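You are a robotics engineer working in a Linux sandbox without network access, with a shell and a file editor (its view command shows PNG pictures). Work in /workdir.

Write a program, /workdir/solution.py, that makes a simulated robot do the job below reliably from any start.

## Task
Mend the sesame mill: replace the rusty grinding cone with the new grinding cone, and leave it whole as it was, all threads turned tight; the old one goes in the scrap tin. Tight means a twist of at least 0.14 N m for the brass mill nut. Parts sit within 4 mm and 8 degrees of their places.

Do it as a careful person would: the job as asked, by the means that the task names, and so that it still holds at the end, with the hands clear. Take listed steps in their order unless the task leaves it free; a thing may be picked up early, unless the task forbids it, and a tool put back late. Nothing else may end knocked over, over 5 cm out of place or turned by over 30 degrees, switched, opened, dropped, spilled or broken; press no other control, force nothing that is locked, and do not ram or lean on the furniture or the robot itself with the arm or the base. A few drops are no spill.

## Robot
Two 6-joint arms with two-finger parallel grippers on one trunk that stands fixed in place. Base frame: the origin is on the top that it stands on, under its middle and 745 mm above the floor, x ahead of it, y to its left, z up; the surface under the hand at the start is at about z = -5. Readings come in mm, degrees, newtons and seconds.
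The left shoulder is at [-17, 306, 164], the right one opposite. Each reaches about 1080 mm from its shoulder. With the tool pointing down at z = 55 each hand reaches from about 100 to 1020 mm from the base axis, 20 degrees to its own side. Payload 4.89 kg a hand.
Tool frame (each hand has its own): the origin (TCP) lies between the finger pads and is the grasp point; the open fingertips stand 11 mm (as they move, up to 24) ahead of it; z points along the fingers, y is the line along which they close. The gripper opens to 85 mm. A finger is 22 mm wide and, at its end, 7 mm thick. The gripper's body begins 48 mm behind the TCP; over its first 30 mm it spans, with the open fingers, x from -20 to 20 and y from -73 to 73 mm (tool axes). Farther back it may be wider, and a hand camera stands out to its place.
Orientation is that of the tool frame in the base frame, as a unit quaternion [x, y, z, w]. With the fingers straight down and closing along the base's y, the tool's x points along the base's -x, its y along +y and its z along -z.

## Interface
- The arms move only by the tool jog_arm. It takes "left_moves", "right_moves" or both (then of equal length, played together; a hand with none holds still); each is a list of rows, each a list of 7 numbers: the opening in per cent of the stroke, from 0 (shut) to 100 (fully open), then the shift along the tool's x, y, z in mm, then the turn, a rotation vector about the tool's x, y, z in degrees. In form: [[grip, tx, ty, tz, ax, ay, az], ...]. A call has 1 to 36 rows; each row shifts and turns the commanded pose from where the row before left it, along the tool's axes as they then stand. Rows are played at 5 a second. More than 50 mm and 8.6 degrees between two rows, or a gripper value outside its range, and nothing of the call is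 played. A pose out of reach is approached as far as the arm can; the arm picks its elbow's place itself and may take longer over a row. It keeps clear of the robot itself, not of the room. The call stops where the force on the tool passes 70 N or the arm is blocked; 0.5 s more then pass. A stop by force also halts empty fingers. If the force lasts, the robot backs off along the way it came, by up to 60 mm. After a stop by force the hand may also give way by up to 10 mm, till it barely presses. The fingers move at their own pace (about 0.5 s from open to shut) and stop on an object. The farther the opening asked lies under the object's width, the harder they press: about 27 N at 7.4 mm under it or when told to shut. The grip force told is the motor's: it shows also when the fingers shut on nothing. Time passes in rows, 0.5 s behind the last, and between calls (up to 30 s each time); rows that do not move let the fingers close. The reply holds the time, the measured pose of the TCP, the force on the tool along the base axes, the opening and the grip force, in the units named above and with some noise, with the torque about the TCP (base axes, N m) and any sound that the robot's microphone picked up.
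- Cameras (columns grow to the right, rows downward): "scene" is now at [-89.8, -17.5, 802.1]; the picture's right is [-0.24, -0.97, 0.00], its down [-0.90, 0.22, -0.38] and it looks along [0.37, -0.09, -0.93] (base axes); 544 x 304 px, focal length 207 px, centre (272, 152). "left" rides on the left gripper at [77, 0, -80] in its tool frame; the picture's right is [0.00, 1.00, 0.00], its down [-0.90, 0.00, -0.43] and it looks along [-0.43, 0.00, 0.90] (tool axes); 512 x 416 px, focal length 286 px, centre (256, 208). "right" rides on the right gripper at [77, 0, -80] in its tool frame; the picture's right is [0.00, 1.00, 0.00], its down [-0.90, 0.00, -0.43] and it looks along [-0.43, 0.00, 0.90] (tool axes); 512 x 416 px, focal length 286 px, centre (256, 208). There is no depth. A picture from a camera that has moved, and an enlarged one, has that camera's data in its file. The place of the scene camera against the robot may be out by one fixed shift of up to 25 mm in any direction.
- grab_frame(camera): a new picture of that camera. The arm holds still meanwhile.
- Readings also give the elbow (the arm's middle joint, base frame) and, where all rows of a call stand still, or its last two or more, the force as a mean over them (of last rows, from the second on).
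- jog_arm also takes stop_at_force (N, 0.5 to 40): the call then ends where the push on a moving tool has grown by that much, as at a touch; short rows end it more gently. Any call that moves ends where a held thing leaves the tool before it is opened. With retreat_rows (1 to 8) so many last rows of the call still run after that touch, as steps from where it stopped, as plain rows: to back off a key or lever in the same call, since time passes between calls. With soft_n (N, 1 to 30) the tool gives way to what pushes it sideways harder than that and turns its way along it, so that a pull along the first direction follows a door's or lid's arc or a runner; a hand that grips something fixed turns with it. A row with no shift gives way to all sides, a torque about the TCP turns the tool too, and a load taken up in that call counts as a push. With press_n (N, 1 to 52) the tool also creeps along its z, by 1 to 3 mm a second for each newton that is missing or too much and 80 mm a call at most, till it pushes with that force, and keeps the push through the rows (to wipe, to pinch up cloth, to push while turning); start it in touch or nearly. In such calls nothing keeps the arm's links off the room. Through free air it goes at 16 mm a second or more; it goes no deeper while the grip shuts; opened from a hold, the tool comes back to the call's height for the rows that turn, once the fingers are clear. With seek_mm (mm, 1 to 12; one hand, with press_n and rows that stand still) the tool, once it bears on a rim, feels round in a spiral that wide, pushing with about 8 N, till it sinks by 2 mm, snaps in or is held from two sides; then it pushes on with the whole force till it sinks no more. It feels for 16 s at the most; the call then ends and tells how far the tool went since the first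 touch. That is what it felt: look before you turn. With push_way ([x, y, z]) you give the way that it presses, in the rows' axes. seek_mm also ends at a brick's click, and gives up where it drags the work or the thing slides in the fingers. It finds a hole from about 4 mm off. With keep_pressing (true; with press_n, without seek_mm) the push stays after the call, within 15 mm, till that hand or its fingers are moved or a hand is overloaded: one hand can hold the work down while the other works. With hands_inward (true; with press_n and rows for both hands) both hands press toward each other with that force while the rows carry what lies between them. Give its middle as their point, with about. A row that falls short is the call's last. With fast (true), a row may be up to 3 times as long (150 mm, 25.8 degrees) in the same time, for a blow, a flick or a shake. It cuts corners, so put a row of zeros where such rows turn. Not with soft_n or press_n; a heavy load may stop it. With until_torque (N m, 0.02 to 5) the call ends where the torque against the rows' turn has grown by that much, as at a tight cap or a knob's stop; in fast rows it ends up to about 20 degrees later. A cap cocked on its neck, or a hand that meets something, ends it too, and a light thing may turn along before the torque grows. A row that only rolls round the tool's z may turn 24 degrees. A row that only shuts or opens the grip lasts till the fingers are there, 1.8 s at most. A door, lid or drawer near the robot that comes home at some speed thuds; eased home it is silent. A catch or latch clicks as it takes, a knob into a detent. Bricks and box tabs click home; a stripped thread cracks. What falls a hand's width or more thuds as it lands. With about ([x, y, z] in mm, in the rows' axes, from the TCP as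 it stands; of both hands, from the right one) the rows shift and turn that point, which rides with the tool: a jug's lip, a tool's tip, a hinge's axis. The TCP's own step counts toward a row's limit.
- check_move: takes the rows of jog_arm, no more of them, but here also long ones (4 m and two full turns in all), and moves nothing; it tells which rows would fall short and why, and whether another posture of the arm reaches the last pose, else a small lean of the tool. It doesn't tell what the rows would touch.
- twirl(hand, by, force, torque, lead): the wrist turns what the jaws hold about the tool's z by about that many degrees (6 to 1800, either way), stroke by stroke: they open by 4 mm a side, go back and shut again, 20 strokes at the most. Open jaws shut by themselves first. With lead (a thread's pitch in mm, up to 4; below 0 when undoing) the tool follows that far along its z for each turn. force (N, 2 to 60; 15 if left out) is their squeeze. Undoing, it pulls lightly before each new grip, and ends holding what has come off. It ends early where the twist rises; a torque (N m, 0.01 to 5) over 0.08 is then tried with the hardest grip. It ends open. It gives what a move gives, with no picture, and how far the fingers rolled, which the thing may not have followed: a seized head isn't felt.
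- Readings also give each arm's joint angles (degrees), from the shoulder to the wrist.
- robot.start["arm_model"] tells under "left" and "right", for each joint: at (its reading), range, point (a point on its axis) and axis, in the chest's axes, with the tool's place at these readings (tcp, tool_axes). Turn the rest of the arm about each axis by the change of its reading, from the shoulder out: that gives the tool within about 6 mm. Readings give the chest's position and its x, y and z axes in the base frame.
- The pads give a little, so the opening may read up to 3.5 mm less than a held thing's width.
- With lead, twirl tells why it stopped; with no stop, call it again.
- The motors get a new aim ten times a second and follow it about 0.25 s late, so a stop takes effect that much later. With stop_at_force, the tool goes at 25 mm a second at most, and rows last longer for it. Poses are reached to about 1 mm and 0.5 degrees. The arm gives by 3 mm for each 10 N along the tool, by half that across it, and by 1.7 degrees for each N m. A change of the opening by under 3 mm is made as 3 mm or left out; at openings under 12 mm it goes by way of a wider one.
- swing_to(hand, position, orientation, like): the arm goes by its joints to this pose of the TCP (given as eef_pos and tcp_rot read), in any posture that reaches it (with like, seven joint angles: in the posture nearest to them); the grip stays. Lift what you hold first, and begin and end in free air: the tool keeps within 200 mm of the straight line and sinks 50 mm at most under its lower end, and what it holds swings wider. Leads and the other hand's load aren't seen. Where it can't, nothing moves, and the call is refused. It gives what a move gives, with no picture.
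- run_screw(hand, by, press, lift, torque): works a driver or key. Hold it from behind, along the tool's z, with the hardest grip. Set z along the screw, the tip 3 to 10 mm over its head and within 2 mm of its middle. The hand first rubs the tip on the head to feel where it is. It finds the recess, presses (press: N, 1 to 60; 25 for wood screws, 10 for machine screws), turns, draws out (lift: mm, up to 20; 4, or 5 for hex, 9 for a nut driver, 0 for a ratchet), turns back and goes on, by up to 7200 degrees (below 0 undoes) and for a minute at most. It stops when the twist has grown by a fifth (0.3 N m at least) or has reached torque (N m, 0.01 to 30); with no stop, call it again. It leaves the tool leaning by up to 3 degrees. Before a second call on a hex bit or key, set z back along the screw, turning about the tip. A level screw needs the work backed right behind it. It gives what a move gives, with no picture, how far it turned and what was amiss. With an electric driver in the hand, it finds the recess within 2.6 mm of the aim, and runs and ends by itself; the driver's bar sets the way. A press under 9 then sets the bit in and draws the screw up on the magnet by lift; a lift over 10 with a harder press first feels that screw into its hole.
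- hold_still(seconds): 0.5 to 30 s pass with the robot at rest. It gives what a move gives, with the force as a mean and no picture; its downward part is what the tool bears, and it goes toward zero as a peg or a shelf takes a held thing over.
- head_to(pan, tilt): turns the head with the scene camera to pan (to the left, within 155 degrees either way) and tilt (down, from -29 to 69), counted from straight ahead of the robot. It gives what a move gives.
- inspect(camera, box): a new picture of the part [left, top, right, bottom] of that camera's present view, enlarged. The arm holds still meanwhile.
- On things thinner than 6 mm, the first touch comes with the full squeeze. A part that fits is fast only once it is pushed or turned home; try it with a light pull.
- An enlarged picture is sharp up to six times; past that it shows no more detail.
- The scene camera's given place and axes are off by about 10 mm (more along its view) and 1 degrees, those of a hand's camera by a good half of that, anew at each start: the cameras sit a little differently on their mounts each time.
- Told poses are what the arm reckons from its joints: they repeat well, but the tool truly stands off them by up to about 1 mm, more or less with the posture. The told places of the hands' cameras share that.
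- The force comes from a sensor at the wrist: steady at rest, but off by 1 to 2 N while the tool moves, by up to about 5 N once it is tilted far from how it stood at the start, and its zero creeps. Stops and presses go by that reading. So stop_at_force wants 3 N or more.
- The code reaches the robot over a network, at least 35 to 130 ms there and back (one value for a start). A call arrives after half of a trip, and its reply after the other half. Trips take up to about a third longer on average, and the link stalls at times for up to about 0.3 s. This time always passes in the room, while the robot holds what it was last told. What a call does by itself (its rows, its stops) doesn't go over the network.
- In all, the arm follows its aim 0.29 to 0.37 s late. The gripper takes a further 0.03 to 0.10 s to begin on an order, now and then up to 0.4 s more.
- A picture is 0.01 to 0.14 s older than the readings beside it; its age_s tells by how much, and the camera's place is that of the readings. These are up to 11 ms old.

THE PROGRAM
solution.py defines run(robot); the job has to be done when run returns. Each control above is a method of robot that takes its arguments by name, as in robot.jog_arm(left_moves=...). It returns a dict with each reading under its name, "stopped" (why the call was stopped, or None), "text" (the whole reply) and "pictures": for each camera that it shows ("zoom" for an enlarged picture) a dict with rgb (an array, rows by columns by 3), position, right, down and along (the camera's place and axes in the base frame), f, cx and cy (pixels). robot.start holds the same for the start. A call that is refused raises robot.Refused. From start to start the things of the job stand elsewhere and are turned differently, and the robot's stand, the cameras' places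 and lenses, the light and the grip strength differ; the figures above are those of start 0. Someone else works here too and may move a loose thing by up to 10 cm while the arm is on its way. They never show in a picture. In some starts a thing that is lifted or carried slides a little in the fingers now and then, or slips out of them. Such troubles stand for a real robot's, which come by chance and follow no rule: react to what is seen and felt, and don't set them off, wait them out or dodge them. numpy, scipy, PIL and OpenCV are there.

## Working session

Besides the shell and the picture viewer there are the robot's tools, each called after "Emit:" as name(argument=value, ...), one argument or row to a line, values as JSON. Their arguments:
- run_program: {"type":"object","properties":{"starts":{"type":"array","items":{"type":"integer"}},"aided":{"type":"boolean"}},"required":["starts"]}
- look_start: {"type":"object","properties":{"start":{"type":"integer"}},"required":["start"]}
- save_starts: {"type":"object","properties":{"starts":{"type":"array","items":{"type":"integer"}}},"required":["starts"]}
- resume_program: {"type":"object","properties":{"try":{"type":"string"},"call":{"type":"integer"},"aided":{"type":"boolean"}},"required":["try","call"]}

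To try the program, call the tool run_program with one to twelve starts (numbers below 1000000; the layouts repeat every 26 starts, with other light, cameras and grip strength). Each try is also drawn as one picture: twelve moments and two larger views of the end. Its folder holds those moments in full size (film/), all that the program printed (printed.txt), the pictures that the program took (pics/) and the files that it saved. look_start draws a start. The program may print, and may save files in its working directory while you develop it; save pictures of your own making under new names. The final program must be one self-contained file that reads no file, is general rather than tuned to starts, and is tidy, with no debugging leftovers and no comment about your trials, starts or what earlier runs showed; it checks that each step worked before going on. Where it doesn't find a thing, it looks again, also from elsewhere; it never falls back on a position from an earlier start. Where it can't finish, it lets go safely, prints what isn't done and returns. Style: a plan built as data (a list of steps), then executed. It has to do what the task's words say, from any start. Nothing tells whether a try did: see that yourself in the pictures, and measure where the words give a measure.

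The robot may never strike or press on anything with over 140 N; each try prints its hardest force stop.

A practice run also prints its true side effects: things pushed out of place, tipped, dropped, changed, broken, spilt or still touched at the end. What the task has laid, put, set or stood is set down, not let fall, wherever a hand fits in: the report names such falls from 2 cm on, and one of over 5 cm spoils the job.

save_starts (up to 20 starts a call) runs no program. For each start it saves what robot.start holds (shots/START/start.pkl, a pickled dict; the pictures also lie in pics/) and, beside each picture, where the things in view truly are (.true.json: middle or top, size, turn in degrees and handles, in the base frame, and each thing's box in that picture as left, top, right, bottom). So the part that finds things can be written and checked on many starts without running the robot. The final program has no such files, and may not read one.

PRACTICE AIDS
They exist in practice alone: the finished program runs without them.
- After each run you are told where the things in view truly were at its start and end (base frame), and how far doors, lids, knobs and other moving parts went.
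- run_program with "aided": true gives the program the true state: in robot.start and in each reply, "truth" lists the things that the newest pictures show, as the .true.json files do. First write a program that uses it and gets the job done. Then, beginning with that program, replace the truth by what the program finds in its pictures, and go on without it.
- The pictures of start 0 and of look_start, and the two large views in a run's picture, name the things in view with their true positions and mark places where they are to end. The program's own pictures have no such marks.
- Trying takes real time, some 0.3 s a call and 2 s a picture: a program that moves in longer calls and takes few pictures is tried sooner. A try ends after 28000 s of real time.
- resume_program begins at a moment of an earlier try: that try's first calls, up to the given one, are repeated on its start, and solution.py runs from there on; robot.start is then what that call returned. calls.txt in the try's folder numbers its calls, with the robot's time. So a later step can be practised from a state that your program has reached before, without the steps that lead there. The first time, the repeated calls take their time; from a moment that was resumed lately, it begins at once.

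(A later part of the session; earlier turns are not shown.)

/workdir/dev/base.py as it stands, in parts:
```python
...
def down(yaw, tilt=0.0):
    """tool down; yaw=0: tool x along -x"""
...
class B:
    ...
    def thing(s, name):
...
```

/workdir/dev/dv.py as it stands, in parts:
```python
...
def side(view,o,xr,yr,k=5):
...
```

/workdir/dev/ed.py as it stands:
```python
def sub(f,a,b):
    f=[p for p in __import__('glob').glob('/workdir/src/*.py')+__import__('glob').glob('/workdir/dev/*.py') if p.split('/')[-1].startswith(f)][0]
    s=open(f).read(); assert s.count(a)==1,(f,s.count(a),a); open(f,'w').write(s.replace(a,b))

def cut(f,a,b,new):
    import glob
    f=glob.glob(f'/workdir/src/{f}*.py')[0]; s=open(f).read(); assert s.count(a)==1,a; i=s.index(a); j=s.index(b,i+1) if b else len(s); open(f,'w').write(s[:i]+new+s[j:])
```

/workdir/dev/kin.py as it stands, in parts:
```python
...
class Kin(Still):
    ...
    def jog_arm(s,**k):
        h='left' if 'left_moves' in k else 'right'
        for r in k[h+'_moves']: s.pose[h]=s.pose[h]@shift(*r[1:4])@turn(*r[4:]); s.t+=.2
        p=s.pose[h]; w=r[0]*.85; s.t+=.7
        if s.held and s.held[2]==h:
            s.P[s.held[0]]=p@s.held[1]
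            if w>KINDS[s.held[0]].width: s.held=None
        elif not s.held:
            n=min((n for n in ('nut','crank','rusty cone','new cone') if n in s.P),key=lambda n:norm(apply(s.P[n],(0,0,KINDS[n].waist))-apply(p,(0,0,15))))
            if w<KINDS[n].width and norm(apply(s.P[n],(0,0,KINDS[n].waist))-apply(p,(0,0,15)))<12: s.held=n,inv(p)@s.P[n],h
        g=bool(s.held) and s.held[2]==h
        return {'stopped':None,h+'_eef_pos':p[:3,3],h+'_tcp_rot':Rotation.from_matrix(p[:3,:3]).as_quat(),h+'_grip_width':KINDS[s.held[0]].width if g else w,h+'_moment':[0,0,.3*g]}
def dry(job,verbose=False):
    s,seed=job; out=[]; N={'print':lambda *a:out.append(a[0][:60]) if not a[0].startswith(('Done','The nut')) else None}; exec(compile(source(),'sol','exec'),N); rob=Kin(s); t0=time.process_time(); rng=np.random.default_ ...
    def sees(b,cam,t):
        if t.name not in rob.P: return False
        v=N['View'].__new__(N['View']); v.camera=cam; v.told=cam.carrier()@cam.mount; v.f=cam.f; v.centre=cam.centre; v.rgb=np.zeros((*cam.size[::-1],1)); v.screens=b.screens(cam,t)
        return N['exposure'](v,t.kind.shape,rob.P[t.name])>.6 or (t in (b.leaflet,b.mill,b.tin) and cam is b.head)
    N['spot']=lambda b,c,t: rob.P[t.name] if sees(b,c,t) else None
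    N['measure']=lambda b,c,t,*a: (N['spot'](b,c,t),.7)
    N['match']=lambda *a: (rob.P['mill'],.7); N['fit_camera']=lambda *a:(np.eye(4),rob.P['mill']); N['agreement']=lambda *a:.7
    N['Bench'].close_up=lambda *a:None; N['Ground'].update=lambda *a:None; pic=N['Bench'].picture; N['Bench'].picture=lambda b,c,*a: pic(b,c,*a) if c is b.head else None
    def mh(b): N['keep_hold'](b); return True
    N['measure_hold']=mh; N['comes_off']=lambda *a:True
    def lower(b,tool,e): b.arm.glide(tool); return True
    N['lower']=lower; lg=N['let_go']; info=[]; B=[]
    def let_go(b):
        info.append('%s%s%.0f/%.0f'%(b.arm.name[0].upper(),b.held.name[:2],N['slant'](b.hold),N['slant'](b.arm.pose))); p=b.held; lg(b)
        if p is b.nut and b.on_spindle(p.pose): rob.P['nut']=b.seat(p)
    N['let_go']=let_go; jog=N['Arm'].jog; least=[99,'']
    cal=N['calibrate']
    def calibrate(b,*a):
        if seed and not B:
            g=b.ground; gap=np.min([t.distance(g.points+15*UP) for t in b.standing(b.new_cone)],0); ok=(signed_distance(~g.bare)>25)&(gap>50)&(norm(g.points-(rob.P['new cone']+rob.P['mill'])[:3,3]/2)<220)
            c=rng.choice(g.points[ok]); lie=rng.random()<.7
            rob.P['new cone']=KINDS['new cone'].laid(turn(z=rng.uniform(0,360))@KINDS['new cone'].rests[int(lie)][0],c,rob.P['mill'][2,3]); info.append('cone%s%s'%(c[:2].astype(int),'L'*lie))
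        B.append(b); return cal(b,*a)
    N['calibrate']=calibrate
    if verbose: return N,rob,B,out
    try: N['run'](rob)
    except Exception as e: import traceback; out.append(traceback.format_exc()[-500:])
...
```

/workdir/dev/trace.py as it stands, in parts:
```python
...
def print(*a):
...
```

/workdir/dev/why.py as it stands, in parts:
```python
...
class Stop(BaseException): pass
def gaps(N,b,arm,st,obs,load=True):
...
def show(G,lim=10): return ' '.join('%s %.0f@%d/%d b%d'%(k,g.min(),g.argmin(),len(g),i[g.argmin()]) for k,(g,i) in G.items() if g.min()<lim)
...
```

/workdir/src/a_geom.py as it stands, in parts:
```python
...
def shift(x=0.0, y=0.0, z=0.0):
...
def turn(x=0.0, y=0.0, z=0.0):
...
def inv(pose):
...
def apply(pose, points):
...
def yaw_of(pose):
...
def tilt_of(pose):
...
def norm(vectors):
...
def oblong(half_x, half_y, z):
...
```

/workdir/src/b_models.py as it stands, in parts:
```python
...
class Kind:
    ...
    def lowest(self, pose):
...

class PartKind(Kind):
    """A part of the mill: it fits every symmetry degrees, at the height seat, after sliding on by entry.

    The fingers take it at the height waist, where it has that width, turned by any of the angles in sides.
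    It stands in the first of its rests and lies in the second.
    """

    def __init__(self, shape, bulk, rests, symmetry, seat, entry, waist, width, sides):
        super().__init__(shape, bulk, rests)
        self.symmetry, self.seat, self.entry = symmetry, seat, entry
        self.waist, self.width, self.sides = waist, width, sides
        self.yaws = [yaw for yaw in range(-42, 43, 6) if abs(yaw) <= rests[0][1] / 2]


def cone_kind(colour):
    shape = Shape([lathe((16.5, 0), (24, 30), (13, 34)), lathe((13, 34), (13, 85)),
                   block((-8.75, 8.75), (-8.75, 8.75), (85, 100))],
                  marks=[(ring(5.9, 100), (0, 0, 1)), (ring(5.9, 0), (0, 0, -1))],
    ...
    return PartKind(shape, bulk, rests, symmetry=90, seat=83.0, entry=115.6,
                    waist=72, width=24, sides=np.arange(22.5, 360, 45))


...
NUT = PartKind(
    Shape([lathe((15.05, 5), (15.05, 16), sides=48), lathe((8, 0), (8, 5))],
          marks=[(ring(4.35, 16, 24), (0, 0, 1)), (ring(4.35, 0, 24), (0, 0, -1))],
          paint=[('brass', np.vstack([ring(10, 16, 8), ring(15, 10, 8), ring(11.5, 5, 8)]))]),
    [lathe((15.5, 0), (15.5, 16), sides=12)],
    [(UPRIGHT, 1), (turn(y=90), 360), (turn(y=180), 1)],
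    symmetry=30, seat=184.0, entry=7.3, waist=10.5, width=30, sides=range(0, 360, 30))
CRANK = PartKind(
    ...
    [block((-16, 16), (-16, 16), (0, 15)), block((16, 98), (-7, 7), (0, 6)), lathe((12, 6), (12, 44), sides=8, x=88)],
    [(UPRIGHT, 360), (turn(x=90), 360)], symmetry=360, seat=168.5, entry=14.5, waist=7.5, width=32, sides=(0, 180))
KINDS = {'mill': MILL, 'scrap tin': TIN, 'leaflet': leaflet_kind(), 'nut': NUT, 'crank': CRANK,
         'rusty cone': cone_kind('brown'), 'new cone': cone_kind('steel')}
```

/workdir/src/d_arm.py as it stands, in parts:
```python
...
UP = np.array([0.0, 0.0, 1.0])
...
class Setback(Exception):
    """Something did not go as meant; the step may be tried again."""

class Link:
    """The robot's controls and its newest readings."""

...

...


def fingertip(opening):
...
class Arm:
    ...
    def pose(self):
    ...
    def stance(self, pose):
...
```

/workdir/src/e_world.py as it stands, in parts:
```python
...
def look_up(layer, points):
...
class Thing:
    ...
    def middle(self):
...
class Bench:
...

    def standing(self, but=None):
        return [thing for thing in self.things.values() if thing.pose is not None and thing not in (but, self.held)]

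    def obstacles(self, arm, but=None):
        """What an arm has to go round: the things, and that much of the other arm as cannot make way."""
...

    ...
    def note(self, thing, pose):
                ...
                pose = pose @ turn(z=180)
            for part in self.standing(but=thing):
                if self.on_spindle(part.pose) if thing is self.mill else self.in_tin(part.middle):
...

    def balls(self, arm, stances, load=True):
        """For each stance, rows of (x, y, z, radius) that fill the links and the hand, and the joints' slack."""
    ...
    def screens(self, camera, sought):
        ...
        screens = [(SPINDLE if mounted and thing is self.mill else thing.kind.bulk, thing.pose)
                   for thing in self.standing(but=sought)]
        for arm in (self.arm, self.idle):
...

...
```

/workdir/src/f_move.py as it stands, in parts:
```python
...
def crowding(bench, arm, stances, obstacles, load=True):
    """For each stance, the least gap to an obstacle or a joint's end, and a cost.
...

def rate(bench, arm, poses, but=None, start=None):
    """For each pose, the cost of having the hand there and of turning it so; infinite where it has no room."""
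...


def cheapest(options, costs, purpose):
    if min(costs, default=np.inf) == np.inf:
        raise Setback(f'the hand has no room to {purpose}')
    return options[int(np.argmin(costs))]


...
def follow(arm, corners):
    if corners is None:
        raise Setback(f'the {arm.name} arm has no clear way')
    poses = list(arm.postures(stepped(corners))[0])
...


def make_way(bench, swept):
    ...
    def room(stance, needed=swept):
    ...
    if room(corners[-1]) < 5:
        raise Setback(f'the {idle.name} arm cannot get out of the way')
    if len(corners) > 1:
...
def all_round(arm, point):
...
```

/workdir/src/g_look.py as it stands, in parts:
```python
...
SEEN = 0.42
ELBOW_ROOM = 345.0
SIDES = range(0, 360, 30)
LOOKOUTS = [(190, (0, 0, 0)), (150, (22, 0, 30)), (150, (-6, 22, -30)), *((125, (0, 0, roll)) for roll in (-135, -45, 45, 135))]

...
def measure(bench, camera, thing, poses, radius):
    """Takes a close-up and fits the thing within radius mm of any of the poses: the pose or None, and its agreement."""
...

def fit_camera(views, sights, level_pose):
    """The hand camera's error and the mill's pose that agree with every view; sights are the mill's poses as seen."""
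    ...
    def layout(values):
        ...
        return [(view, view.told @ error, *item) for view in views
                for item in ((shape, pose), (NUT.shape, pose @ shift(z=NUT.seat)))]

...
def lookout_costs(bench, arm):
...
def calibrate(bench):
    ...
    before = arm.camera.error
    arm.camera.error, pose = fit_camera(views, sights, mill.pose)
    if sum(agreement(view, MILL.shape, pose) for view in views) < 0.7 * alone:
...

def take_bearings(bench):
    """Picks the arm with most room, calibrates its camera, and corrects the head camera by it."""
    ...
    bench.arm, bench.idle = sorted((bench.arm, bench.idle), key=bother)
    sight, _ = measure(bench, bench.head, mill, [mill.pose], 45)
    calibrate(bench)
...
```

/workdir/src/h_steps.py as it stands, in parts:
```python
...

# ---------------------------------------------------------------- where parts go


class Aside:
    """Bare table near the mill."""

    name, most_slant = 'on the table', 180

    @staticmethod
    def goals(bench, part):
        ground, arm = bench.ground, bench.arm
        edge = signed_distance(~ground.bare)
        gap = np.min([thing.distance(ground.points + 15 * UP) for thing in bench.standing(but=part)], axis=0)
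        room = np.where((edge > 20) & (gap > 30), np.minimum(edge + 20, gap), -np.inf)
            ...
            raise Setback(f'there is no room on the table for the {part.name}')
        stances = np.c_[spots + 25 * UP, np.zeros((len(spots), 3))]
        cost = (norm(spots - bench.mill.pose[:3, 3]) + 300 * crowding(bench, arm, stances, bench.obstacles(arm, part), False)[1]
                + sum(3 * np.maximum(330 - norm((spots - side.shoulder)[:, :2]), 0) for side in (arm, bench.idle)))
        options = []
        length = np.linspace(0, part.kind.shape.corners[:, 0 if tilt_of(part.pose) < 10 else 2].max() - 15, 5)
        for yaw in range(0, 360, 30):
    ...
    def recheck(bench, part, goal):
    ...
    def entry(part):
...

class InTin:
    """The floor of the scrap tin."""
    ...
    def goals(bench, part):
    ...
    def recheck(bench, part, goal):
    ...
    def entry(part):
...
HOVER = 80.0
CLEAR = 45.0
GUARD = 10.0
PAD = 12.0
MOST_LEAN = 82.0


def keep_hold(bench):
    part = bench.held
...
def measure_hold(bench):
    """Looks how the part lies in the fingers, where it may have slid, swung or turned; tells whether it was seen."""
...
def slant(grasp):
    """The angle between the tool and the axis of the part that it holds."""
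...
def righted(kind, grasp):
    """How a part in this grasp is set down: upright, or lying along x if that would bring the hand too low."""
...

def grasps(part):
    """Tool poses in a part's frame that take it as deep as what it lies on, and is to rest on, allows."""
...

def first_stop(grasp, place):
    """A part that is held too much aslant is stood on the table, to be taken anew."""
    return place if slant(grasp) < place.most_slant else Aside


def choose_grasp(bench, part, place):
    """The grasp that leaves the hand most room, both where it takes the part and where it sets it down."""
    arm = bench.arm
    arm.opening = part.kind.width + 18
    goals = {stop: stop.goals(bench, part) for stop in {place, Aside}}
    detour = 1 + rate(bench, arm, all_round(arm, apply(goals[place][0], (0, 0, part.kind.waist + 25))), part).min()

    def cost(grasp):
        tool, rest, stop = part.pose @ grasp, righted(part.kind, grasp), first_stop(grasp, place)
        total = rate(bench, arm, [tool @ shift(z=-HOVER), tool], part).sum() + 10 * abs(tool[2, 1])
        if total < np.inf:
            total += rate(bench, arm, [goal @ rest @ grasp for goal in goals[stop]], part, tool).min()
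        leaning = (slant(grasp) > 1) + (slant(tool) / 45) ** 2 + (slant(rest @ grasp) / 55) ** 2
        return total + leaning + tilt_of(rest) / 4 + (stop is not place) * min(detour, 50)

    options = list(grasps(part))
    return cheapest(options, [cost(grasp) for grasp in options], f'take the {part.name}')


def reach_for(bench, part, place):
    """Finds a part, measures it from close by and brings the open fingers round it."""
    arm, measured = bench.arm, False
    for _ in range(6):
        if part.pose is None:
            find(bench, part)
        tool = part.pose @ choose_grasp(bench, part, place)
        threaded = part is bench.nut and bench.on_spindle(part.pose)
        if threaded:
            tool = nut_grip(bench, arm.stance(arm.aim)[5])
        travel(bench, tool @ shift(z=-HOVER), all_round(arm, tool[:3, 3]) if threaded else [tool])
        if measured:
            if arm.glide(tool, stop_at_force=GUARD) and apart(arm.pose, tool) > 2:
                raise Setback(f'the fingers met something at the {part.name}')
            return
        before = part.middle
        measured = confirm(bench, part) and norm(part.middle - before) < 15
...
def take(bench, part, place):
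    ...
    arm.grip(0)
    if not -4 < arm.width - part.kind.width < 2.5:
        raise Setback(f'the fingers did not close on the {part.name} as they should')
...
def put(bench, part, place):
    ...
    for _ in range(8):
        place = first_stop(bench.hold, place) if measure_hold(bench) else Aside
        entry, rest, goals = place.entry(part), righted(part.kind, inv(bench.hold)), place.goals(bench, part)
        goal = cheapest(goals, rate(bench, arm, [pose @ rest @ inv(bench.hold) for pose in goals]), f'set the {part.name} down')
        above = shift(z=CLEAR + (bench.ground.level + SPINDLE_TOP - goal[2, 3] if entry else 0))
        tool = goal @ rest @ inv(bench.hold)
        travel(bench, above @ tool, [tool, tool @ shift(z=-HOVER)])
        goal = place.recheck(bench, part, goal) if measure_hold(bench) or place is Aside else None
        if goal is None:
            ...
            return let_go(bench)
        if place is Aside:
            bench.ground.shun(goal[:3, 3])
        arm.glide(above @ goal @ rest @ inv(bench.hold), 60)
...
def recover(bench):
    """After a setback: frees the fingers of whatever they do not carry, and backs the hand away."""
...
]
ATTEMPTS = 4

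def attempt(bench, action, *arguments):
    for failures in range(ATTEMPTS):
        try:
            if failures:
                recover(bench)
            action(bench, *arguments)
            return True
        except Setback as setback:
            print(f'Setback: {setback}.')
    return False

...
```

```bash
cd /workdir && cat > /tmp/t6.py <<'E'
import sys; sys.path.insert(0,'/workdir/dev')
from why import *
for a in sys.argv[1:]:
    s,seed,nth=map(int,a.split(':'))
    N,rob,B,out=dry((s,seed),True); cg=N['choose_grasp']; cnt=[0]
    def choose(b,part,place):
        if part is b.new_cone:
            cnt[0]+=1
            if cnt[0]==nth:
                arm=b.arm; arm.opening=42; print(a,arm.name,{t.name:np.r_[t.middle[:2],yaw_of(t.pose)].astype(int).tolist() for t in b.standing()},part.pose[:3,2].round(2).tolist())
                R=[]
                for g in N['grasps'](part):
                    tool=part.pose@g; rest=N['righted'](part.kind,g); stop=N['first_stop'](g,place); P=[tool@shift(z=-80),tool]; c=N['rate'](b,arm,P,part).sum()
                    st=np.array([arm.stance(p) for p in P]); G=gaps(N,b,arm,st,b.obstacles(arm,part),False)
                    R.append((min(x[0].min() for x in G.values()),'  sl %.0f %s take %.1f put %.1f %s'%(N['slant'](g),st[1],c,N['rate'](b,arm,[x@rest@g for x in stop.goals(b,part)],part,tool).min() if c<99 else -1,show(G))))
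                for r in sorted(R,reverse=True)[:9]: print(r[1])
                raise Stop()
        return cg(b,part,place)
    N['choose_grasp']=choose
    try: N['run'](rob)
    except Stop: pass
E
python /tmp/t6.py 0:0:3 17:0:3 43:0:1 69:0:1
```

```text
0:0:3 left {'mill': [238, -258, 89], 'scrap tin': [290, 25, 52], 'leaflet': [-130, -309, 98], 'nut': [360, -99, -89], 'crank': [128, -90, -149], 'rusty cone': [301, 31, 113], 'new cone': [314, -444, -30]} [0.0, 0.0, 1.0]
  sl 30 [ 320. -441.   78.   -2.   30.  -95.] take 1.4 put 0.6 
  sl 30 [ 320. -441.   78.   -2.   30.   85.] take 2.8 put 0.6 
  sl 45 [ 322. -440.   76.   -1.   45.  -91.] take 5.8 put 2.0 
  sl 45 [ 322. -440.   76.   -1.   45.   89.] take 6.6 put 2.0 
  sl 15 [ 315. -442.   79.  -12.    9. -146.] take 0.3 put 0.1 
  sl 15 [ 317. -443.   79.   -2.   15.   81.] take 0.7 put 0.0 
  sl 15 [ 317. -443.   79.   -2.   15.  -99.] take 0.1 put 0.0 
  sl 15 [ 315. -442.   79.  -12.    9.   34.] take 0.6 put 0.1 
  sl 60 [ 323. -439.   73.    3.   60.  -86.] take 13.2 put 3.0 
17:0:3 left {'mill': [243, 58, -56], 'scrap tin': [152, -196, -107], 'leaflet': [467, 242, -81], 'nut': [243, 58, -56], 'crank': [266, 23, -56], 'rusty cone': [243, 58, -56], 'new cone': [417, -229, 81]} [0.85, -0.49, -0.17]
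  sl 75 [ 442. -243.   22.   23.    7.  -16.] take 15.8 put inf table 5@1/2 b26
  sl 105 [ 436. -240.   21.   -5.   -2.  -21.] take 0.8 put 0.7 table 5@1/2 b28
  sl 105 [ 436. -240.   21.   -5.   -2.  159.] take 2.1 put 0.8 table 5@1/2 b33
  sl 120 [ 432. -238.   22.  -19.   -8.  -21.] take 1.1 put 0.9 table 5@1/2 b28
  sl 120 [ 432. -238.   22.  -19.   -8.  159.] take 2.3 put 0.9 table 5@1/2 b33
  sl 90 [ 438. -241.   21.    9.    3.  -19.] take 0.7 put 0.7 table 4@1/2 b26
  sl 90 [ 438. -241.   21.    9.    3.  161.] take 2.4 put 1.0 joint 7@0/2 b0 table 4@1/2 b35
  sl 75 [ 442. -243.   22.   23.    7.  164.] take 18.0 put inf joint 1@0/2 b0 table 5@1/2 b35
  sl 135 [ 429. -236.   21.  -33.  -14.  159.] take inf put -1.0 crank -25@0/2 b23 table 5@1/2 b33
43:0:1 left {'mill': [197, 133, -41], 'scrap tin': [150, -190, -107], 'leaflet': [424, 254, -94], 'nut': [197, 133, -41], 'crank': [228, 105, -41], 'rusty cone': [197, 133, -41], 'new cone': [90, -28, -46]} [-0.91, -0.39, -0.16]
  sl 135 [ 78. -33.  24.  11.  34. 109.] take inf put -1.0 mill -4@1/2 b23 nut -5@1/2 b23 crank -3@0/2 b43 rusty cone 8@1/2 b25 mast -23@1/2 b33 table 5@1/2 b35
  sl 120 [ 74. -35.  24.   3.  21.  98.] take inf put -1.0 mast -29@1/2 b39 table 5@1/2 b35
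  sl 150 [ 81. -32.  21.  25.  46. -57.] take inf put -1.0 mill -22@1/2 b24 nut -23@1/2 b24 crank -33@1/2 b44 rusty cone -10@1/2 b23 mast -22@1/2 b28 table 5@1/2 b33
  sl 150 [ 81. -32.  21.  25.  46. 123.] take inf put -1.0 mill -22@1/2 b24 nut -23@1/2 b24 crank -33@1/2 b44 rusty cone -10@1/2 b23 mast -22@1/2 b33 table -14@1/2 b45
  sl 120 [ 74. -35.  24.   3.  21. -82.] take inf put -1.0 mast -35@1/2 b45 table 5@1/2 b26
  sl 165 [ 82. -31.  18.  45.  55. -39.] take inf put -1.0 mill -27@1/2 b25 leaflet 7@0/2 b44 nut -26@1/2 b24 crank -39@1/2 b25 rusty cone -19@1/2 b24 mast -22@1/2 b28 table 4@1/2 b26
  sl 135 [ 78. -33.  24.  11.  34. -71.] take inf put -1.0 mill -4@1/2 b23 nut -5@1/2 b23 crank -3@0/2 b43 rusty cone 8@1/2 b25 mast -39@1/2 b45 table 5@1/2 b26
  sl 105 [ 71. -36.  24.  -0.   6.  89.] take inf put -1.0 mast -44@1/2 b39 table 5@1/2 b35
  sl 105 [ 71. -36.  24.  -0.   6. -91.] take inf put -1.0 mast -44@1/2 b32 table 5@1/2 b33
69:0:1 left {'mill': [197, 113, -29], 'scrap tin': [150, -190, -107], 'leaflet': [431, 261, -95], 'nut': [197, 113, -29], 'crank': [233, 92, -29], 'rusty cone': [197, 113, -29], 'new cone': [98, -63, 170]} [0.49, 0.86, -0.16]
  sl 150 [103. -56.  22.  44. -28.  26.] take inf put -1.0 scrap tin -4@1/2 b31 mast -16@1/2 b39 table 5@1/2 b33
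  sl 150 [ 103.  -56.   22.   44.  -28. -154.] take inf put -1.0 scrap tin -4@1/2 b38 mast -16@1/2 b32 table -14@1/2 b45
  sl 75 [ 112.  -40.   25.  -11.   22. -117.] take inf put -1.0 mill 8@1/2 b23 nut -2@1/2 b23 crank -1@1/2 b23 rusty cone 0@1/2 b23 mast -20@1/2 b32 table 5@1/2 b33
  sl 135 [104. -53.  25.  29. -22.  35.] take inf put -1.0 scrap tin 3@1/2 b31 mast -22@1/2 b38 table 5@1/2 b33
  sl 135 [ 104.  -53.   25.   29.  -22. -145.] take inf put -1.0 scrap tin 3@1/2 b38 mast -22@1/2 b31 table 5@1/2 b35
  sl 75 [112. -40.  25. -11.  22.  63.] take inf put -1.0 mill -28@1/2 b45 nut -4@0/2 b45 crank -20@0/2 b45 rusty cone -18@0/2 b45 mast -20@1/2 b39 table 5@1/2 b28
  sl 90 [110. -44.  25.  -5.   8.  57.] take inf put -1.0 mill -9@1/2 b45 nut 9@1/2 b22 mast -28@1/2 b39 table 5@1/2 b35
  sl 90 [ 110.  -44.   25.   -5.    8. -123.] take inf put -1.0 nut 9@1/2 b22 mast -28@1/2 b32 table 5@1/2 b33
  sl 120 [ 106.  -49.   25.   15.  -15. -137.] take inf put -1.0 mast -30@1/2 b32 table 5@1/2 b35
```

```bash
cd /workdir && cat > /tmp/e7.py <<'E'
import sys; sys.path.insert(0,'/workdir/dev')
from ed import *
cut('b_',"class PartKind(Kind):","def cone_kind",'''class PartKind(Kind):
    """A part of the mill: it fits every symmetry degrees, at the height seat, after sliding on by entry.

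    It stands in the first of its rests and lies in the second. The fingers take it, turned by any of the angles
    in sides, at the first of its waists (height, width); the others serve only to shift it while it lies.
    """

    def __init__(self, shape, bulk, rests, symmetry, seat, entry, waists, sides):
        super().__init__(shape, bulk, rests)
        self.symmetry, self.seat, self.entry, self.waists, self.sides = symmetry, seat, entry, waists, sides
        self.waist, self.width = waists[0]
        self.yaws = [yaw for yaw in range(-42, 43, 6) if abs(yaw) <= rests[0][1] / 2]


''')
sub('b_',"waist=72, width=24,","waists=[(72, 24), (27, 47)],")
sub('b_',"waist=10.5, width=30,","waists=[(10.5, 30)],")
sub('b_',"waist=7.5, width=32,","waists=[(7.5, 32)],")
sub('d_','''class Link:''','''class Cramped(Setback):
    """The arm at work lacks room; the other one may have more."""


class Link:''')
sub('f_',"raise Setback(f'the hand has no room to {purpose}')","raise Cramped(f'the hand has no room to {purpose}')")
sub('f_',"raise Setback(f'the {arm.name} arm has no clear way')","raise Cramped(f'the {arm.name} arm has no clear way')")
sub('f_',"raise Setback(f'the {idle.name} arm cannot get out of the way')","raise Cramped(f'the {idle.name} arm cannot get out of the way')")
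cut('g_',"def take_bearings(bench):","    sight, _ = measure(bench, bench.head, mill",'''def pick_arm(bench, cramped):
    """Puts the arm with most room to work; cramped lists an arm once for each time that it has lacked room."""
    things = [thing for thing in (bench.mill, bench.tin, bench.new_cone) if thing.pose is not None]
    sites = np.array([thing.middle + rise * UP for thing, rise in zip(things, (110, 80, 40))])

    def bother(arm):
        at_mill, *others = (rate(bench, arm, all_round(arm, site), bench.parts) for site in sites)
        return (min(at_mill.max() + min(lookout_costs(bench, arm)) / 3, 20) + sum(min(*costs, 3) for costs in others)
                + abs(norm(sites - arm.shoulder) - EASY_REACH).sum() / 200 - 4 * arm.camera.calibrated + 50 * cramped.count(arm))

    if things and not bench.held:
        bench.arm, bench.idle = sorted((bench.arm, bench.idle), key=bother)
        if bench.idle.camera.calibrated and not bench.arm.camera.calibrated:
            calibrate(bench)


def take_bearings(bench):
    """Calibrates the working hand's camera, and corrects the head camera by it."""
    mill = bench.mill
''')
sub('g_',"ELBOW_ROOM = 345.0\n","ELBOW_ROOM = 345.0\nEASY_REACH = 480.0\n")
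sub('g_',"def fit_camera(views, sights, level_pose):","def fit_camera(views, sights, level_pose, whole):")
sub('g_',"""for item in ((shape, pose), (NUT.shape, pose @ shift(z=NUT.seat)))]""","""for item in [(shape, pose)] + whole * [(NUT.shape, pose @ shift(z=NUT.seat))]]""")
sub('g_',"fit_camera(views, sights, mill.pose)","fit_camera(views, sights, mill.pose, whole=not bench.idle.camera.calibrated)")
sub('e_',"""    def standing(self, but=None):
        return [thing for thing in self.things.values() if thing.pose is not None and thing not in (but, self.held)]""",
"""    def standing(self, but=()):
        return [thing for thing in self.things.values() if thing.pose is not None and thing not in (*but, self.held)]""")
sub('e_',"def obstacles(self, arm, but=None)","def obstacles(self, arm, but=())")
sub('e_',"self.standing(but=thing)","self.standing(but=[thing])")
sub('e_',"self.standing(but=sought)","self.standing(but=[sought])")
sub('f_',"def rate(bench, arm, poses, but=None, start=None)","def rate(bench, arm, poses, but=(), start=None)")
sub('h_',"bench.standing(but=part)","bench.standing(but=[part])")
cut('h_',"        stances = np.c_[spots + 25 * UP","        options = []\n        length",'''        cost = (norm(spots - bench.mill.pose[:3, 3]) + abs(norm(spots - arm.shoulder) - EASY_REACH) / 3
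                + sum(3 * np.maximum(330 - norm((spots - side.shoulder)[:, :2]), 0) for side in (arm, bench.idle)))
        for height in (25, 25 + HOVER):
            stances = np.c_[spots + (part.kind.waist + height) * UP, np.zeros((len(spots), 3))]
            gaps, costs = crowding(bench, arm, stances, bench.obstacles(arm, [part]), load=False)
            cost += 300 * costs + 1000 * (gaps < 0)
''')
cut('h_',"def grasps(part):","def first_stop(",'''def grasps(kind, pose):
    """Tool poses in a part's frame, with its width there, as deep as what it lies on and is to rest on allows."""
    for (waist, width), yaw, swing in product(kind.waists, kind.sides, range(-165, 166, 15)):
        grasp = shift(z=waist) @ turn(z=yaw) @ turn(y=180 + swing) @ shift(z=-PAD)
        if abs((pose @ grasp)[2, 1]) > 0.38 or slant(pose @ grasp) > MOST_LEAN:
            continue
        poses, tips = (pose, righted(kind, grasp)), oblong(11, width / 2 + 7, fingertip(width))
        if slant(poses[1] @ grasp) < MOST_LEAN and (waist == kind.waist or slant(grasp) > MOST_LEAN):
            excess = [(apply(rest @ grasp, tips)[:, 2].min() - kind.lowest(rest) - 2.5) / (rest @ grasp)[2, 2] for rest in poses]
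            yield grasp @ shift(z=-max(0, *excess)), width


''')
cut('h_',"def choose_grasp(bench, part, place):","def reach_for(",'''def choose_grasp(bench, part, place):
    """The grasp and width that leave the hand most room, both where it takes the part and where it sets it down."""
    arm, kind = bench.arm, part.kind
    goals = {stop: stop.goals(bench, part) for stop in {place, Aside}}
    detour = 1 + rate(bench, arm, all_round(arm, apply(goals[place][0], (0, 0, kind.waist + 25))), [part]).min()

    def cost(grasp, width):
        arm.opening = width + PLAY
        tool, rest, stop = part.pose @ grasp, righted(kind, grasp), first_stop(grasp, place)
        total = rate(bench, arm, [tool @ shift(z=-HOVER), tool], [part]).sum() + 10 * abs(tool[2, 1])
        if total < np.inf:
            total += rate(bench, arm, [goal @ rest @ grasp for goal in goals[stop]], [part], tool).min()
        leaning = (slant(grasp) > 1) + (slant(tool) / 45) ** 2 + (slant(rest @ grasp) / 55) ** 2
        return total + leaning + tilt_of(rest) / 4 + 3 * (width != kind.width) + (stop is not place) * min(detour, 50)

    options = list(grasps(kind, part.pose))
    return cheapest(options, [cost(*option) for option in options], f'take the {part.name}')


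def choose_goal(bench, part, place, rest):
    """The goal with most room for the hand, and for standing the part up later if it comes to lie."""
    arm, goals = bench.arm, place.goals(bench, part)
    costs = rate(bench, arm, [goal @ rest @ inv(bench.hold) for goal in goals])
    if tilt_of(rest) > 10:
        later = [grasp for grasp, _ in grasps(part.kind, rest) if slant(grasp) < MOST_LEAN]
        costs += [np.minimum(rate(bench, arm, [goal @ rest @ grasp @ shift(z=-HOVER) for grasp in later]), 10).mean()
                  for goal in goals]
    return cheapest(goals, costs, f'set the {part.name} down')


''')
sub('h_',"""        tool = part.pose @ choose_grasp(bench, part, place)
""","""        grasp, width = choose_grasp(bench, part, place)
        tool, arm.opening = part.pose @ grasp, width + PLAY
""")
sub('h_','''"""Finds a part, measures it from close by and brings the open fingers round it."""''','''"""Finds a part, measures it from close by and brings the open fingers round it; gives its width there."""''')
sub('h_',"""                raise Setback(f'the fingers met something at the {part.name}')
            return
""","""                raise Setback(f'the fingers met something at the {part.name}')
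            return width
""")
sub('h_',"""    reach_for(bench, part, place)
    mounted""","""    width = reach_for(bench, part, place)
    mounted""")
sub('h_',"arm.width - part.kind.width < 2.5","arm.width - width < 2.5")
sub('h_',"PAD = 12.0\n","PAD = 12.0\nPLAY = 18.0\n")
cut('h_',"        entry, rest, goals = place.entry","        above = shift(z=CLEAR","""        entry, rest = place.entry(part), righted(part.kind, inv(bench.hold))
        goal = choose_goal(bench, part, place, rest)
""")
sub('h_',"""    for failures in range(ATTEMPTS):
        try:
            if failures:
                recover(bench)
            action(bench, *arguments)
            return True
        except Setback as setback:
            print(f'Setback: {setback}.')
""","""    cramped = []
    for failures in range(ATTEMPTS):
        try:
            if failures:
                recover(bench)
            pick_arm(bench, cramped)
            action(bench, *arguments)
            return True
        except Setback as setback:
            print(f'Setback: {setback}.')
            cramped += [bench.arm] * isinstance(setback, Cramped)
""")
sub('h_',"ATTEMPTS = 4","ATTEMPTS = 5")
sub('kin',"b.standing(b.new_cone)","b.standing([b.new_cone])")
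sub('kin',"N['fit_camera']=lambda *a:","N['fit_camera']=lambda *a,**k:")
sub('kin',"""            n=min((n for n in ('nut','crank','rusty cone','new cone') if n in s.P),key=lambda n:norm(apply(s.P[n],(0,0,KINDS[n].waist))-apply(p,(0,0,15))))
            if w<KINDS[n].width and norm(apply(s.P[n],(0,0,KINDS[n].waist))-apply(p,(0,0,15)))<12: s.held=n,inv(p)@s.P[n],h""",
"""            d,n,W=min((norm(apply(s.P[n],(0,0,z))-apply(p,(0,0,15))),n,W) for n in ('nut','crank','rusty cone','new cone') if n in s.P for z,W in KINDS[n].waists)
            if w<W and d<12: s.held=n,inv(p)@s.P[n],h,W""")
sub('kin',"if w>KINDS[s.held[0]].width","if w>s.held[3]"); sub('kin',"KINDS[s.held[0]].width if g","s.held[3] if g")
E
python /tmp/e7.py; export OMP_NUM_THREADS=1; python dev/kin.py | sed 's/ cpu[0-9]*//' | tr '\n' '|'
```

```text
(0, 0) 197s Lnu0/0 Lne15/15 |(1, 0) 175s Lnu0/0 |(2, 0) 170s Lnu0/0 |(3, 0) 198s Lnu0/0 Lru15/15 |(4, 0) 168s Lnu0/0 |(5, 0) 181s Lnu0/0 |(6, 0) 189s Lnu0/0 |(7, 0) 174s Rnu0/0 |(8, 0) 173s Lnu0/0 |(9, 0) 167s Lnu0/0 |(10, 0) 181s Lnu0/0 Lcr15/15 |(11, 0) 175s Rnu0/0 Rru15/15 |(12, 0) 185s Rnu0/0 |(13, 0) 177s Lnu0/0 |(14, 0) 183s Rnu0/0 |(15, 0) 174s Rnu0/0 Rru15/15 |(16, 0) 174s Lnu0/0 |(17, 0) 238s Lne90/9 Lne60/60 |(18, 0) 180s Lnu0/0 |(19, 0) 174s Rnu0/0 |(20, 0) 172s Rnu0/0 |(21, 0) 167s Lnu0/0 |(22, 0) 194s Rnu0/0 Rne15/15 |(23, 0) 170s Lnu0/0 |(24, 0) 176s Lnu0/0 |(25, 0) 172s Lnu0/0 |(26, 0) 0s  ['Not done: measure the mill; have the new cone standing ready', 'Setback: the hand has no room to look at the mill.']|(29, 0) 202s Lnu0/0 Lru15/15 |(33, 0) 172s Rnu0/0 |(38, 0) 186s Rnu0/0 |(39, 0) 178s Lnu0/0 |(40, 0) 184s Rnu0/0 |(41, 0) 174s Rnu0/0 Rru15/15 |(42, 0) 175s Lnu0/0 |(43, 0) 318s Lne120/20 Lne120/20 Lne90/10 Lne90/10 Lne90/9 Lne90/10 Lne90/10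 Lne90/10 Lne90/9 Lne90/10 Lne90/10 Lne90/10 Lne90/9 Lne90/9 Lne90/9 Lne90/9 Lne90/9 Lne90/9 Lne90/9 Lne90/9 ['Not done: have the new cone standing ready; unscrew the nut ', 'Setback: the new cone is not seen on the table.']|(46, 0) 177s Rnu0/0 |(48, 0) 192s Rnu0/0 Rne15/15 |(52, 0) 193s Lnu0/0 Lne15/15 |(64, 0) 187s Rnu0/0 |(69, 0) 98s  ['Not done: have the new cone standing ready; unscrew the nut ', 'Setback: the hand has no room to take the new cone.']|(95, 0) 175s Rnu0/0 |(121, 0) 204s Lne30/30 |(147, 0) 234s Lne135/36 Lne60/60 |(173, 0) 184s Lnu0/0 |
```

```bash
cd /workdir && export OMP_NUM_THREADS=1; python dev/kin.py drop | sed 's/ cpu[0-9]*//; s/Not done: //; s/Setback: //g' | cut -c1-230
```

```text
(0, 1) 197s cone[105 -45] Lne15/15 
(1, 2) 203s cone[420 -40]L Lne60/60 
(2, 3) 220s cone[320  15]L Lne60/60 
(3, 4) 309s cone[270   0]L Lne105/6 Lne105/6 Lne105/6 Lne105/6 Lne105/6 Lne105/6 Lne105/6 Lne105/6 Lne105/5 Lne105/5 Lne105/5 Lne105/5 Lne105/6 Lne105/6 Lne105/6 Lne105/6 Lne105/5 Lne105/5 Lne105/5 Lne105/5 ['have the new cone sta
(4, 5) 169s cone[ 395 -110] 
(5, 6) 294s cone[ 365 -180]L Lne105/5 Lne105/5 Lne105/5 Lne105/5 Lne105/5 Lne105/5 Lne105/6 Lne105/6 Lne105/5 Lne105/6 Lne105/6 Lne105/6 Lne105/5 Lne105/5 Lne105/5 Lne105/5 Lne105/5 Lne105/5 Lne105/5 Lne105/5 ['have the new cone s
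(6, 7) 194s cone[435 -80] 
(7, 8) 178s cone[285 -70] 
(8, 9) 207s cone[ 345 -135]L Lne60/60 
(9, 10) 202s cone[415  85]L Lne60/60 
(10, 11) 207s cone[190 -85]L Lne60/60 Lcr15/15 
(11, 12) 177s cone[370   5] Rru15/15 
(12, 13) 183s cone[180 -35] 
(13, 14) 297s cone[ 225 -130]L Lne90/9 Lne90/9 Lne90/9 Lne90/9 Lne90/9 Lne90/9 Lne90/9 Lne90/9 Lne90/9 Lne90/9 Lne90/9 Lne90/9 Lne90/9 Lne90/10 Lne90/10 Lne90/10 Lne90/9 Lne90/9 Lne90/9 Lne90/9 ['have the new cone standing ready; 
(14, 15) 179s cone[335 -10] 
(15, 16) 200s cone[290  20]L Rne60/60 Rru15/15 
(16, 17) 217s cone[345 -65]L Lne105/6 Lne60/60 
(17, 18) 188s cone[330 -65] 
(18, 19) 186s cone[335 -10] 
(19, 20) 221s cone[415 -25]L Rne105/5 Rne60/60 
(20, 21) 199s cone[375 -85]L Rne60/60 
(21, 22) 194s cone[ 380 -145]L Lne75/75 
(22, 23) 229s cone[ -45 -140]L Rne105/6 Rne60/60 
(23, 24) 197s cone[300 -60]L Lne60/60 
(24, 25) 198s cone[385   0]L Lne75/75 
(25, 26) 219s cone[ 430 -105]L Lne105/5 Lne60/60 
(26, 27) 0s  ['Traceback (most recent call last):\n  File "/workdir/dev/kin.py", line 63, in dry\n    try: N[\'run\'](rob)\n         ~~~~~~~~^^^^^\n  File "sol", line 1787, in run\n  File "sol", line 1776, in attempt\n  File "sol"
(29, 30) 308s cone[  20 -155]L Lne120/21 Lne105/6 Lne105/6 Lne105/6 Lne105/5 Lne105/5 Lne105/5 Lne105/5 Lne105/6 Lne105/6 Lne105/6 Lne105/6 Lne105/5 Lne105/5 Lne105/5 Lne105/5 Lne105/6 Lne105/6 Lne105/6 Lne105/6 ['have the new con
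(33, 34) 205s cone[ 35 150] Rne15/15 
(38, 39) 307s cone[205 -25]L Rne105/5 Rne105/5 Rne105/5 Rne105/5 Rne105/5 Rne105/5 Rne105/5 Rne105/5 Rne105/5 Rne105/5 Rne105/5 Rne105/5 Rne105/5 Rne105/5 Rne105/5 Rne105/5 Rne105/5 Rne105/5 Rne105/5 Rne105/5 ['have the new cone s
(39, 40) 209s cone[ 290 -195]L Lne60/60 
(40, 41) 182s cone[290 -25] 
(41, 42) 237s cone[ 45 140]L Rne120/21 Rne60/60 Rru15/15 
(42, 43) 203s cone[295 -40]L Lne75/75 
(43, 44) 317s cone[295 -30]L Lne120/20 Lne90/10 Lne90/10 Lne90/9 Lne90/9 Lne90/9 Lne90/9 Lne90/9 Lne90/9 Lne90/9 Lne90/9 Lne90/9 Lne90/9 Lne90/9 Lne90/9 Lne90/9 Lne90/9 Lne90/9 Lne90/9 Lne90/9 ['have the new cone standing ready; u
(46, 47) 173s cone[ 325 -120] 
(48, 49) 235s cone[ -10 -135]L Rne90/10 Rne60/60 
(52, 53) 185s cone[140 -65] 
(64, 65) 302s cone[  5 220]L Lne105/6 Lne105/5 Lne105/5 Lne105/5 Lne105/5 Lne105/5 Lne105/5 Lne105/5 Lne105/5 Lne105/5 Lne105/5 Lne105/5 Lne105/5 Lne105/5 Lne105/5 Lne105/5 ['have the new cone standing ready; unscrew the nut ', 't
(69, 70) 189s cone[300 -55] 
(95, 96) 177s cone[270 -35] 
(121, 122) 232s cone[395 -35]L Lne120/20 Lne45/45 
(147, 148) 226s cone[ 75 155]L Lne90/10 Lne60/60 
(173, 174) 211s cone[ 45 215] Lne30/30 
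```

```bash
cd /workdir && cat > /tmp/e8.py <<'E'
import sys; sys.path.insert(0,'/workdir/dev')
from ed import *
cut('h_',"        options = []\n        length","    @staticmethod\n    def recheck(bench, part, goal):\n        bench.ground.update",'''        options = []
        length = np.linspace(0, part.kind.shape.corners[:, cls.axis].max() - 15, 5)
        for yaw in range(0, 360, 30):
            least = look_up(room, spots[:, None] + np.outer(length, turn(z=yaw)[:3, 0])).min(1)
            total = cost + 6 * np.maximum(100 - least, 0)
            options.append((total.min(), shift(*spots[total.argmin()]) @ turn(z=yaw)))
        return [pose for total, pose in options if total <= min(option[0] for option in options) + cls.choice]

''')
sub('h_','''    """Bare table near the mill."""

    name, most_slant = 'on the table', 180

    @staticmethod
    def goals(bench, part):''','''    """Bare table near the mill, for a part that reaches out along that axis of its own."""

    name, most_slant, axis, choice = 'on the table', MOST_LEAN, 0, 60

    @classmethod
    def goals(cls, bench, part):''')
sub('h_','''class InTin:''','''class Lying(Aside):
    """Bare table for a part that cannot be stood up from where it was taken."""

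    most_slant, axis, choice = 180, 2, 300


class InTin:''')
sub('h_',"MOST_LEAN = 82.0\n","")
sub('h_',"class Aside:","MOST_LEAN = 82.0\n\n\nclass Aside:")
sub('h_',"where parts go\n\n\nMOST","where parts go\n\nMOST")
cut('h_',"def first_stop(","def choose_grasp(",'''def first_stop(grasp, place):
    """A part that is held too much aslant is set on the table, to be taken anew."""
    return next(stop for stop in (place, Aside, Lying) if slant(grasp) <= stop.most_slant)


''')
sub('h_',"    goals = {stop: stop.goals(bench, part) for stop in {place, Aside}}\n","    options = list(grasps(kind, part.pose))\n    goals = {stop: stop.goals(bench, part) for stop in {place, *(first_stop(grasp, place) for grasp, _ in options)}}\n")
sub('h_',"""    options = list(grasps(kind, part.pose))
    return cheapest(options, [cost""","""    return cheapest(options, [cost""")
sub('h_',"place = first_stop(bench.hold, place) if measure_hold(bench) else Aside","place = first_stop(bench.hold, place if measure_hold(bench) else Aside)")
sub('h_',"measure_hold(bench) or place is Aside else None","measure_hold(bench) or issubclass(place, Aside) else None")
sub('h_',"        if place is Aside:\n            bench.ground.shun","        if issubclass(place, Aside):\n            bench.ground.shun")
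E
python /tmp/e8.py; grep -n "place = first_stop" src/h_steps.py; export OMP_NUM_THREADS=1; python dev/kin.py 43 3:4 5:6 13:14 29:30 38:39 43:44 64:65| sed 's/ cpu[0-9]*//; s/Not done: //; s/Setback: //g' | cut -c1-130;  python dev/kin.py 26:27 | tail -c 300
```

```text
290:        place = first_stop(bench.hold, place if measure_hold(bench) else Aside)
(43, 0) 291s Lne120/20 Lne120/20 Lne120/20 Lne120/20 Lne105/5 Lne60/60 ['the new cone is not seen on the table.']
(3, 4) 239s cone[270   0]L Lne75/75 Lru15/15 
(5, 6) 294s cone[ 365 -180]L Lne105/5 Lne105/5 Lne105/5 Lne105/5 Lne105/5 Lne105/5 Lne105/6 Lne105/6 Lne105/5 Lne105/6 Lne105/6 Ln
(13, 14) 209s cone[ 225 -130]L Lne75/75 
(29, 30) 281s cone[  20 -155]L Lne120/21 Lne60/60 Lru15/15 
(38, 39) 212s cone[205 -25]L Rne60/60 
(43, 44) 229s cone[295 -30]L Lne105/5 Lne60/60 
(64, 65) 287s cone[  5 220]L Lne120/20 Lne75/75 ['the left arm cannot get out of the way.']
le "sol", line 1310, in take_bearings\n  File "/workdir/dev/kin.py", line 58, in calibrate\n    c=rng.choice(g.points[ok]); lie=rng.random()<.7\n  File "numpy/random/_generator.pyx", line 869, in numpy.random._generator.Generator.choice\nValueError: a cannot be empty unless no samples are taken\n']
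```

```bash
cd /workdir && python - <<'E'
s=open('/tmp/t6.py').read()
s=s.replace("for g in N['grasps'](part):","for g,w in N['grasps'](part.kind,part.pose):\n                    arm.opening=w+18").replace("P,part).sum()","P,[part]).sum()").replace("b.obstacles(arm,part)","b.obstacles(arm,[part])").replace("(b,part)],part,tool)","(b,part)],[part],tool)")
s=s.replace("'  sl %.0f %s take %.1f put %.1f %s'%(","'  w%d wall %.0f room %.0f sl %.0f %s take %.1f put %.1f %s'%(w,(N['beyond'](b.ground.walls,np.concatenate(b.balls(arm,st)[:2],1))+np.concatenate(b.balls(arm,st)[:2],1)[...,3]).max(),N['least_gap'](b.ground,np.concatenate(b.balls(arm,st)[:2],1)[:,18:]).min(),").replace("[:9]","[:14]")
open('/tmp/t6.py','w').write(s)
E
python /tmp/t6.py 5:6:3 43:0:3 69:0:1
```

```text
5:6:3 left {'mill': [206, 41, -72], 'scrap tin': [132, -185, -102], 'leaflet': [424, 272, -94], 'nut': [206, 41, -72], 'crank': [218, 1, -72], 'rusty cone': [206, 41, -72], 'new cone': [340, -235, -68]} [-0.99, 0.0, -0.17]
  w47 wall -146 room 119 sl 105 [ 365. -235.   27.    3.    4.  -53.] take 0.3 put 0.3 
  w47 wall -146 room 119 sl 105 [ 365. -235.   27.    3.    4.  127.] take 0.9 put 0.3 
  w47 wall -138 room 146 sl 90 [ 361. -235.   27.   -5.   -8.  -57.] take 0.4 put 0.3 
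  w47 wall -138 room 146 sl 90 [ 361. -235.   27.   -5.   -8.  123.] take 1.0 put 0.3 
  w47 wall -78 room 87 sl 120 [ 368. -235.   26.   14.   15.  -47.] take 0.4 put 0.3 
  w47 wall -78 room 87 sl 120 [ 368. -235.   26.   14.   15.  133.] take 1.0 put 0.3 
  w47 wall -6 room 69 sl 135 [ 370. -235.   24.   26.   25.  140.] take 3.6 put 0.8 leaflet 10@1/2 b20
  w47 wall -6 room 69 sl 135 [ 370. -235.   24.   26.   25.  -40.] take 3.0 put 0.5 leaflet 10@1/2 b20
  w24 wall -44 room 80 sl 135 [ 328. -235.   19.   25.   26.  -42.] take 1.1 put 0.8 table 5@1/2 b26
  w24 wall -44 room 80 sl 135 [ 328. -235.   19.   25.   26.  138.] take 1.7 put 0.8 table 5@1/2 b35
  w24 wall -130 room 196 sl 75 [ 313. -235.   20.  -11.  -22.  117.] take 2.1 put inf crank 7@1/2 b22 table 5@1/2 b33
  w24 wall -130 room 196 sl 75 [ 313. -235.   20.  -11.  -22.  -63.] take 1.8 put inf crank 7@1/2 b22 table 5@1/2 b28
  w24 wall -142 room 133 sl 105 [ 320. -235.   19.    3.    5.  -56.] take 0.7 put 0.7 table 5@1/2 b26
  w24 wall -142 room 133 sl 105 [ 320. -235.   19.    3.    5.  124.] take 1.3 put 0.7 table 5@1/2 b35
43:0:3 left {'mill': [197, 133, -41], 'scrap tin': [150, -190, -107], 'leaflet': [424, 254, -94], 'nut': [197, 133, -41], 'crank': [228, 105, -41], 'rusty cone': [197, 133, -41], 'new cone': [359, -110, -158]} [0.0, 0.99, -0.17]
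  w47 wall -148 room 50 sl 105 [ 360. -135.   31.    4.   -3.   39.] take 1.1 put 0.4 
  w47 wall -148 room 50 sl 105 [ 360. -135.   31.    4.   -3. -141.] take 0.5 put 0.4 
  w47 wall -156 room 9 sl 90 [ 360. -131.   31.   -7.    7.   43.] take 2.0 put 0.5 
  w47 wall -156 room 9 sl 90 [ 360. -131.   31.   -7.    7. -137.] take 1.4 put 0.7 
  w47 wall -142 room 106 sl 120 [ 360. -138.   30.   17.  -12.   34.] take 0.9 put 0.3 
  w47 wall -142 room 106 sl 120 [ 360. -138.   30.   17.  -12. -146.] take 0.4 put 0.3 
  w47 wall -138 room 134 sl 135 [ 360. -140.   28.   31.  -19.   28.] take 1.0 put 0.3 
  w47 wall -138 room 134 sl 135 [ 360. -140.   28.   31.  -19. -152.] take 0.7 put 0.4 
  w47 wall -124 room 115 sl 150 [ 360. -143.   26.   46.  -24.   21.] take 1.3 put 0.4 
  w24 wall -140 room 107 sl 135 [360. -98.  23.  30. -20.  30.] take 1.4 put 0.7 table 5@1/2 b26
  w24 wall -140 room 107 sl 135 [ 360.  -98.   23.   30.  -20. -150.] take 1.0 put 0.8 table 5@1/2 b35
  w24 wall -153 room 18 sl 105 [360. -90.  23.   4.  -4.  42.] take 1.9 put 0.9 table 5@1/2 b26
  w24 wall -153 room 18 sl 105 [ 360.  -90.   23.    4.   -4. -138.] take 1.3 put 1.1 table 5@1/2 b35
  w24 wall -145 room 72 sl 120 [ 360.  -94.   24.   16.  -12. -144.] take 1.0 put 1.0 table 5@1/2 b35
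69:0:1 left {'mill': [197, 113, -29], 'scrap tin': [150, -190, -107], 'leaflet': [431, 261, -95], 'nut': [197, 113, -29], 'crank': [233, 92, -29], 'rusty cone': [197, 113, -29], 'new cone': [98, -63, 170]} [0.49, 0.86, -0.16]
  w47 wall -125 room 110 sl 150 [ 82. -92.  27.  45. -27.  24.] take inf put -1.0 scrap tin -6@1/2 b27 mast -3@0/2 b14
  w47 wall -125 room 129 sl 135 [  83.  -90.   29.   30.  -21. -148.] take inf put -1.0 scrap tin -6@1/2 b35 mast -5@1/2 b31
  w47 wall -125 room 153 sl 135 [ 83. -90.  29.  30. -21.  32.] take inf put -1.0 scrap tin -6@1/2 b26 mast -8@1/2 b45
  w47 wall -125 room 106 sl 150 [  82.  -92.   27.   45.  -27. -156.] take inf put -1.0 scrap tin -6@1/2 b36 mast -3@0/2 b14 table -9@1/2 b45
  w47 wall -125 room 194 sl 120 [ 84. -87.  31.  16. -14.  39.] take inf put -1.0 scrap tin -6@1/2 b26 mast -12@1/2 b39
  w47 wall -125 room 149 sl 120 [  84.  -87.   31.   16.  -14. -141.] take inf put -1.0 scrap tin -6@1/2 b35 mast -12@1/2 b32
  w24 wall -125 room 124 sl 150 [103. -56.  22.  44. -28.  26.] take inf put -1.0 scrap tin -4@1/2 b31 mast -16@1/2 b39 table 5@1/2 b33
  w24 wall -125 room 121 sl 150 [ 103.  -56.   22.   44.  -28. -154.] take inf put -1.0 scrap tin -4@1/2 b38 mast -16@1/2 b32 table -14@1/2 b45
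  w24 wall -142 room 132 sl 75 [ 112.  -40.   25.  -11.   22. -117.] take inf put -1.0 mill 8@1/2 b23 nut -2@1/2 b23 crank -1@1/2 b23 rusty cone 0@1/2 b23 mast -20@1/2 b32 table 5@1/2 b33
  w24 wall -125 room 167 sl 135 [104. -53.  25.  29. -22.  35.] take inf put -1.0 scrap tin 3@1/2 b31 mast -22@1/2 b38 table 5@1/2 b33
  w24 wall -125 room 146 sl 135 [ 104.  -53.   25.   29.  -22. -145.] take inf put -1.0 scrap tin 3@1/2 b38 mast -22@1/2 b31 table 5@1/2 b35
  w47 wall -127 room 169 sl 105 [  86.  -85.   32.    4.   -4. -134.] take inf put -1.0 scrap tin -6@1/2 b35 mast -22@1/2 b32
  w47 wall -127 room 208 sl 105 [ 86. -85.  32.   4.  -4.  46.] take inf put -1.0 scrap tin -6@1/2 b26 mast -22@1/2 b39
  w47 wall -130 room 194 sl 90 [  88.  -82.   32.   -6.    7. -128.] take inf put -1.0 scrap tin -6@1/2 b35 mast -27@1/2 b41
```

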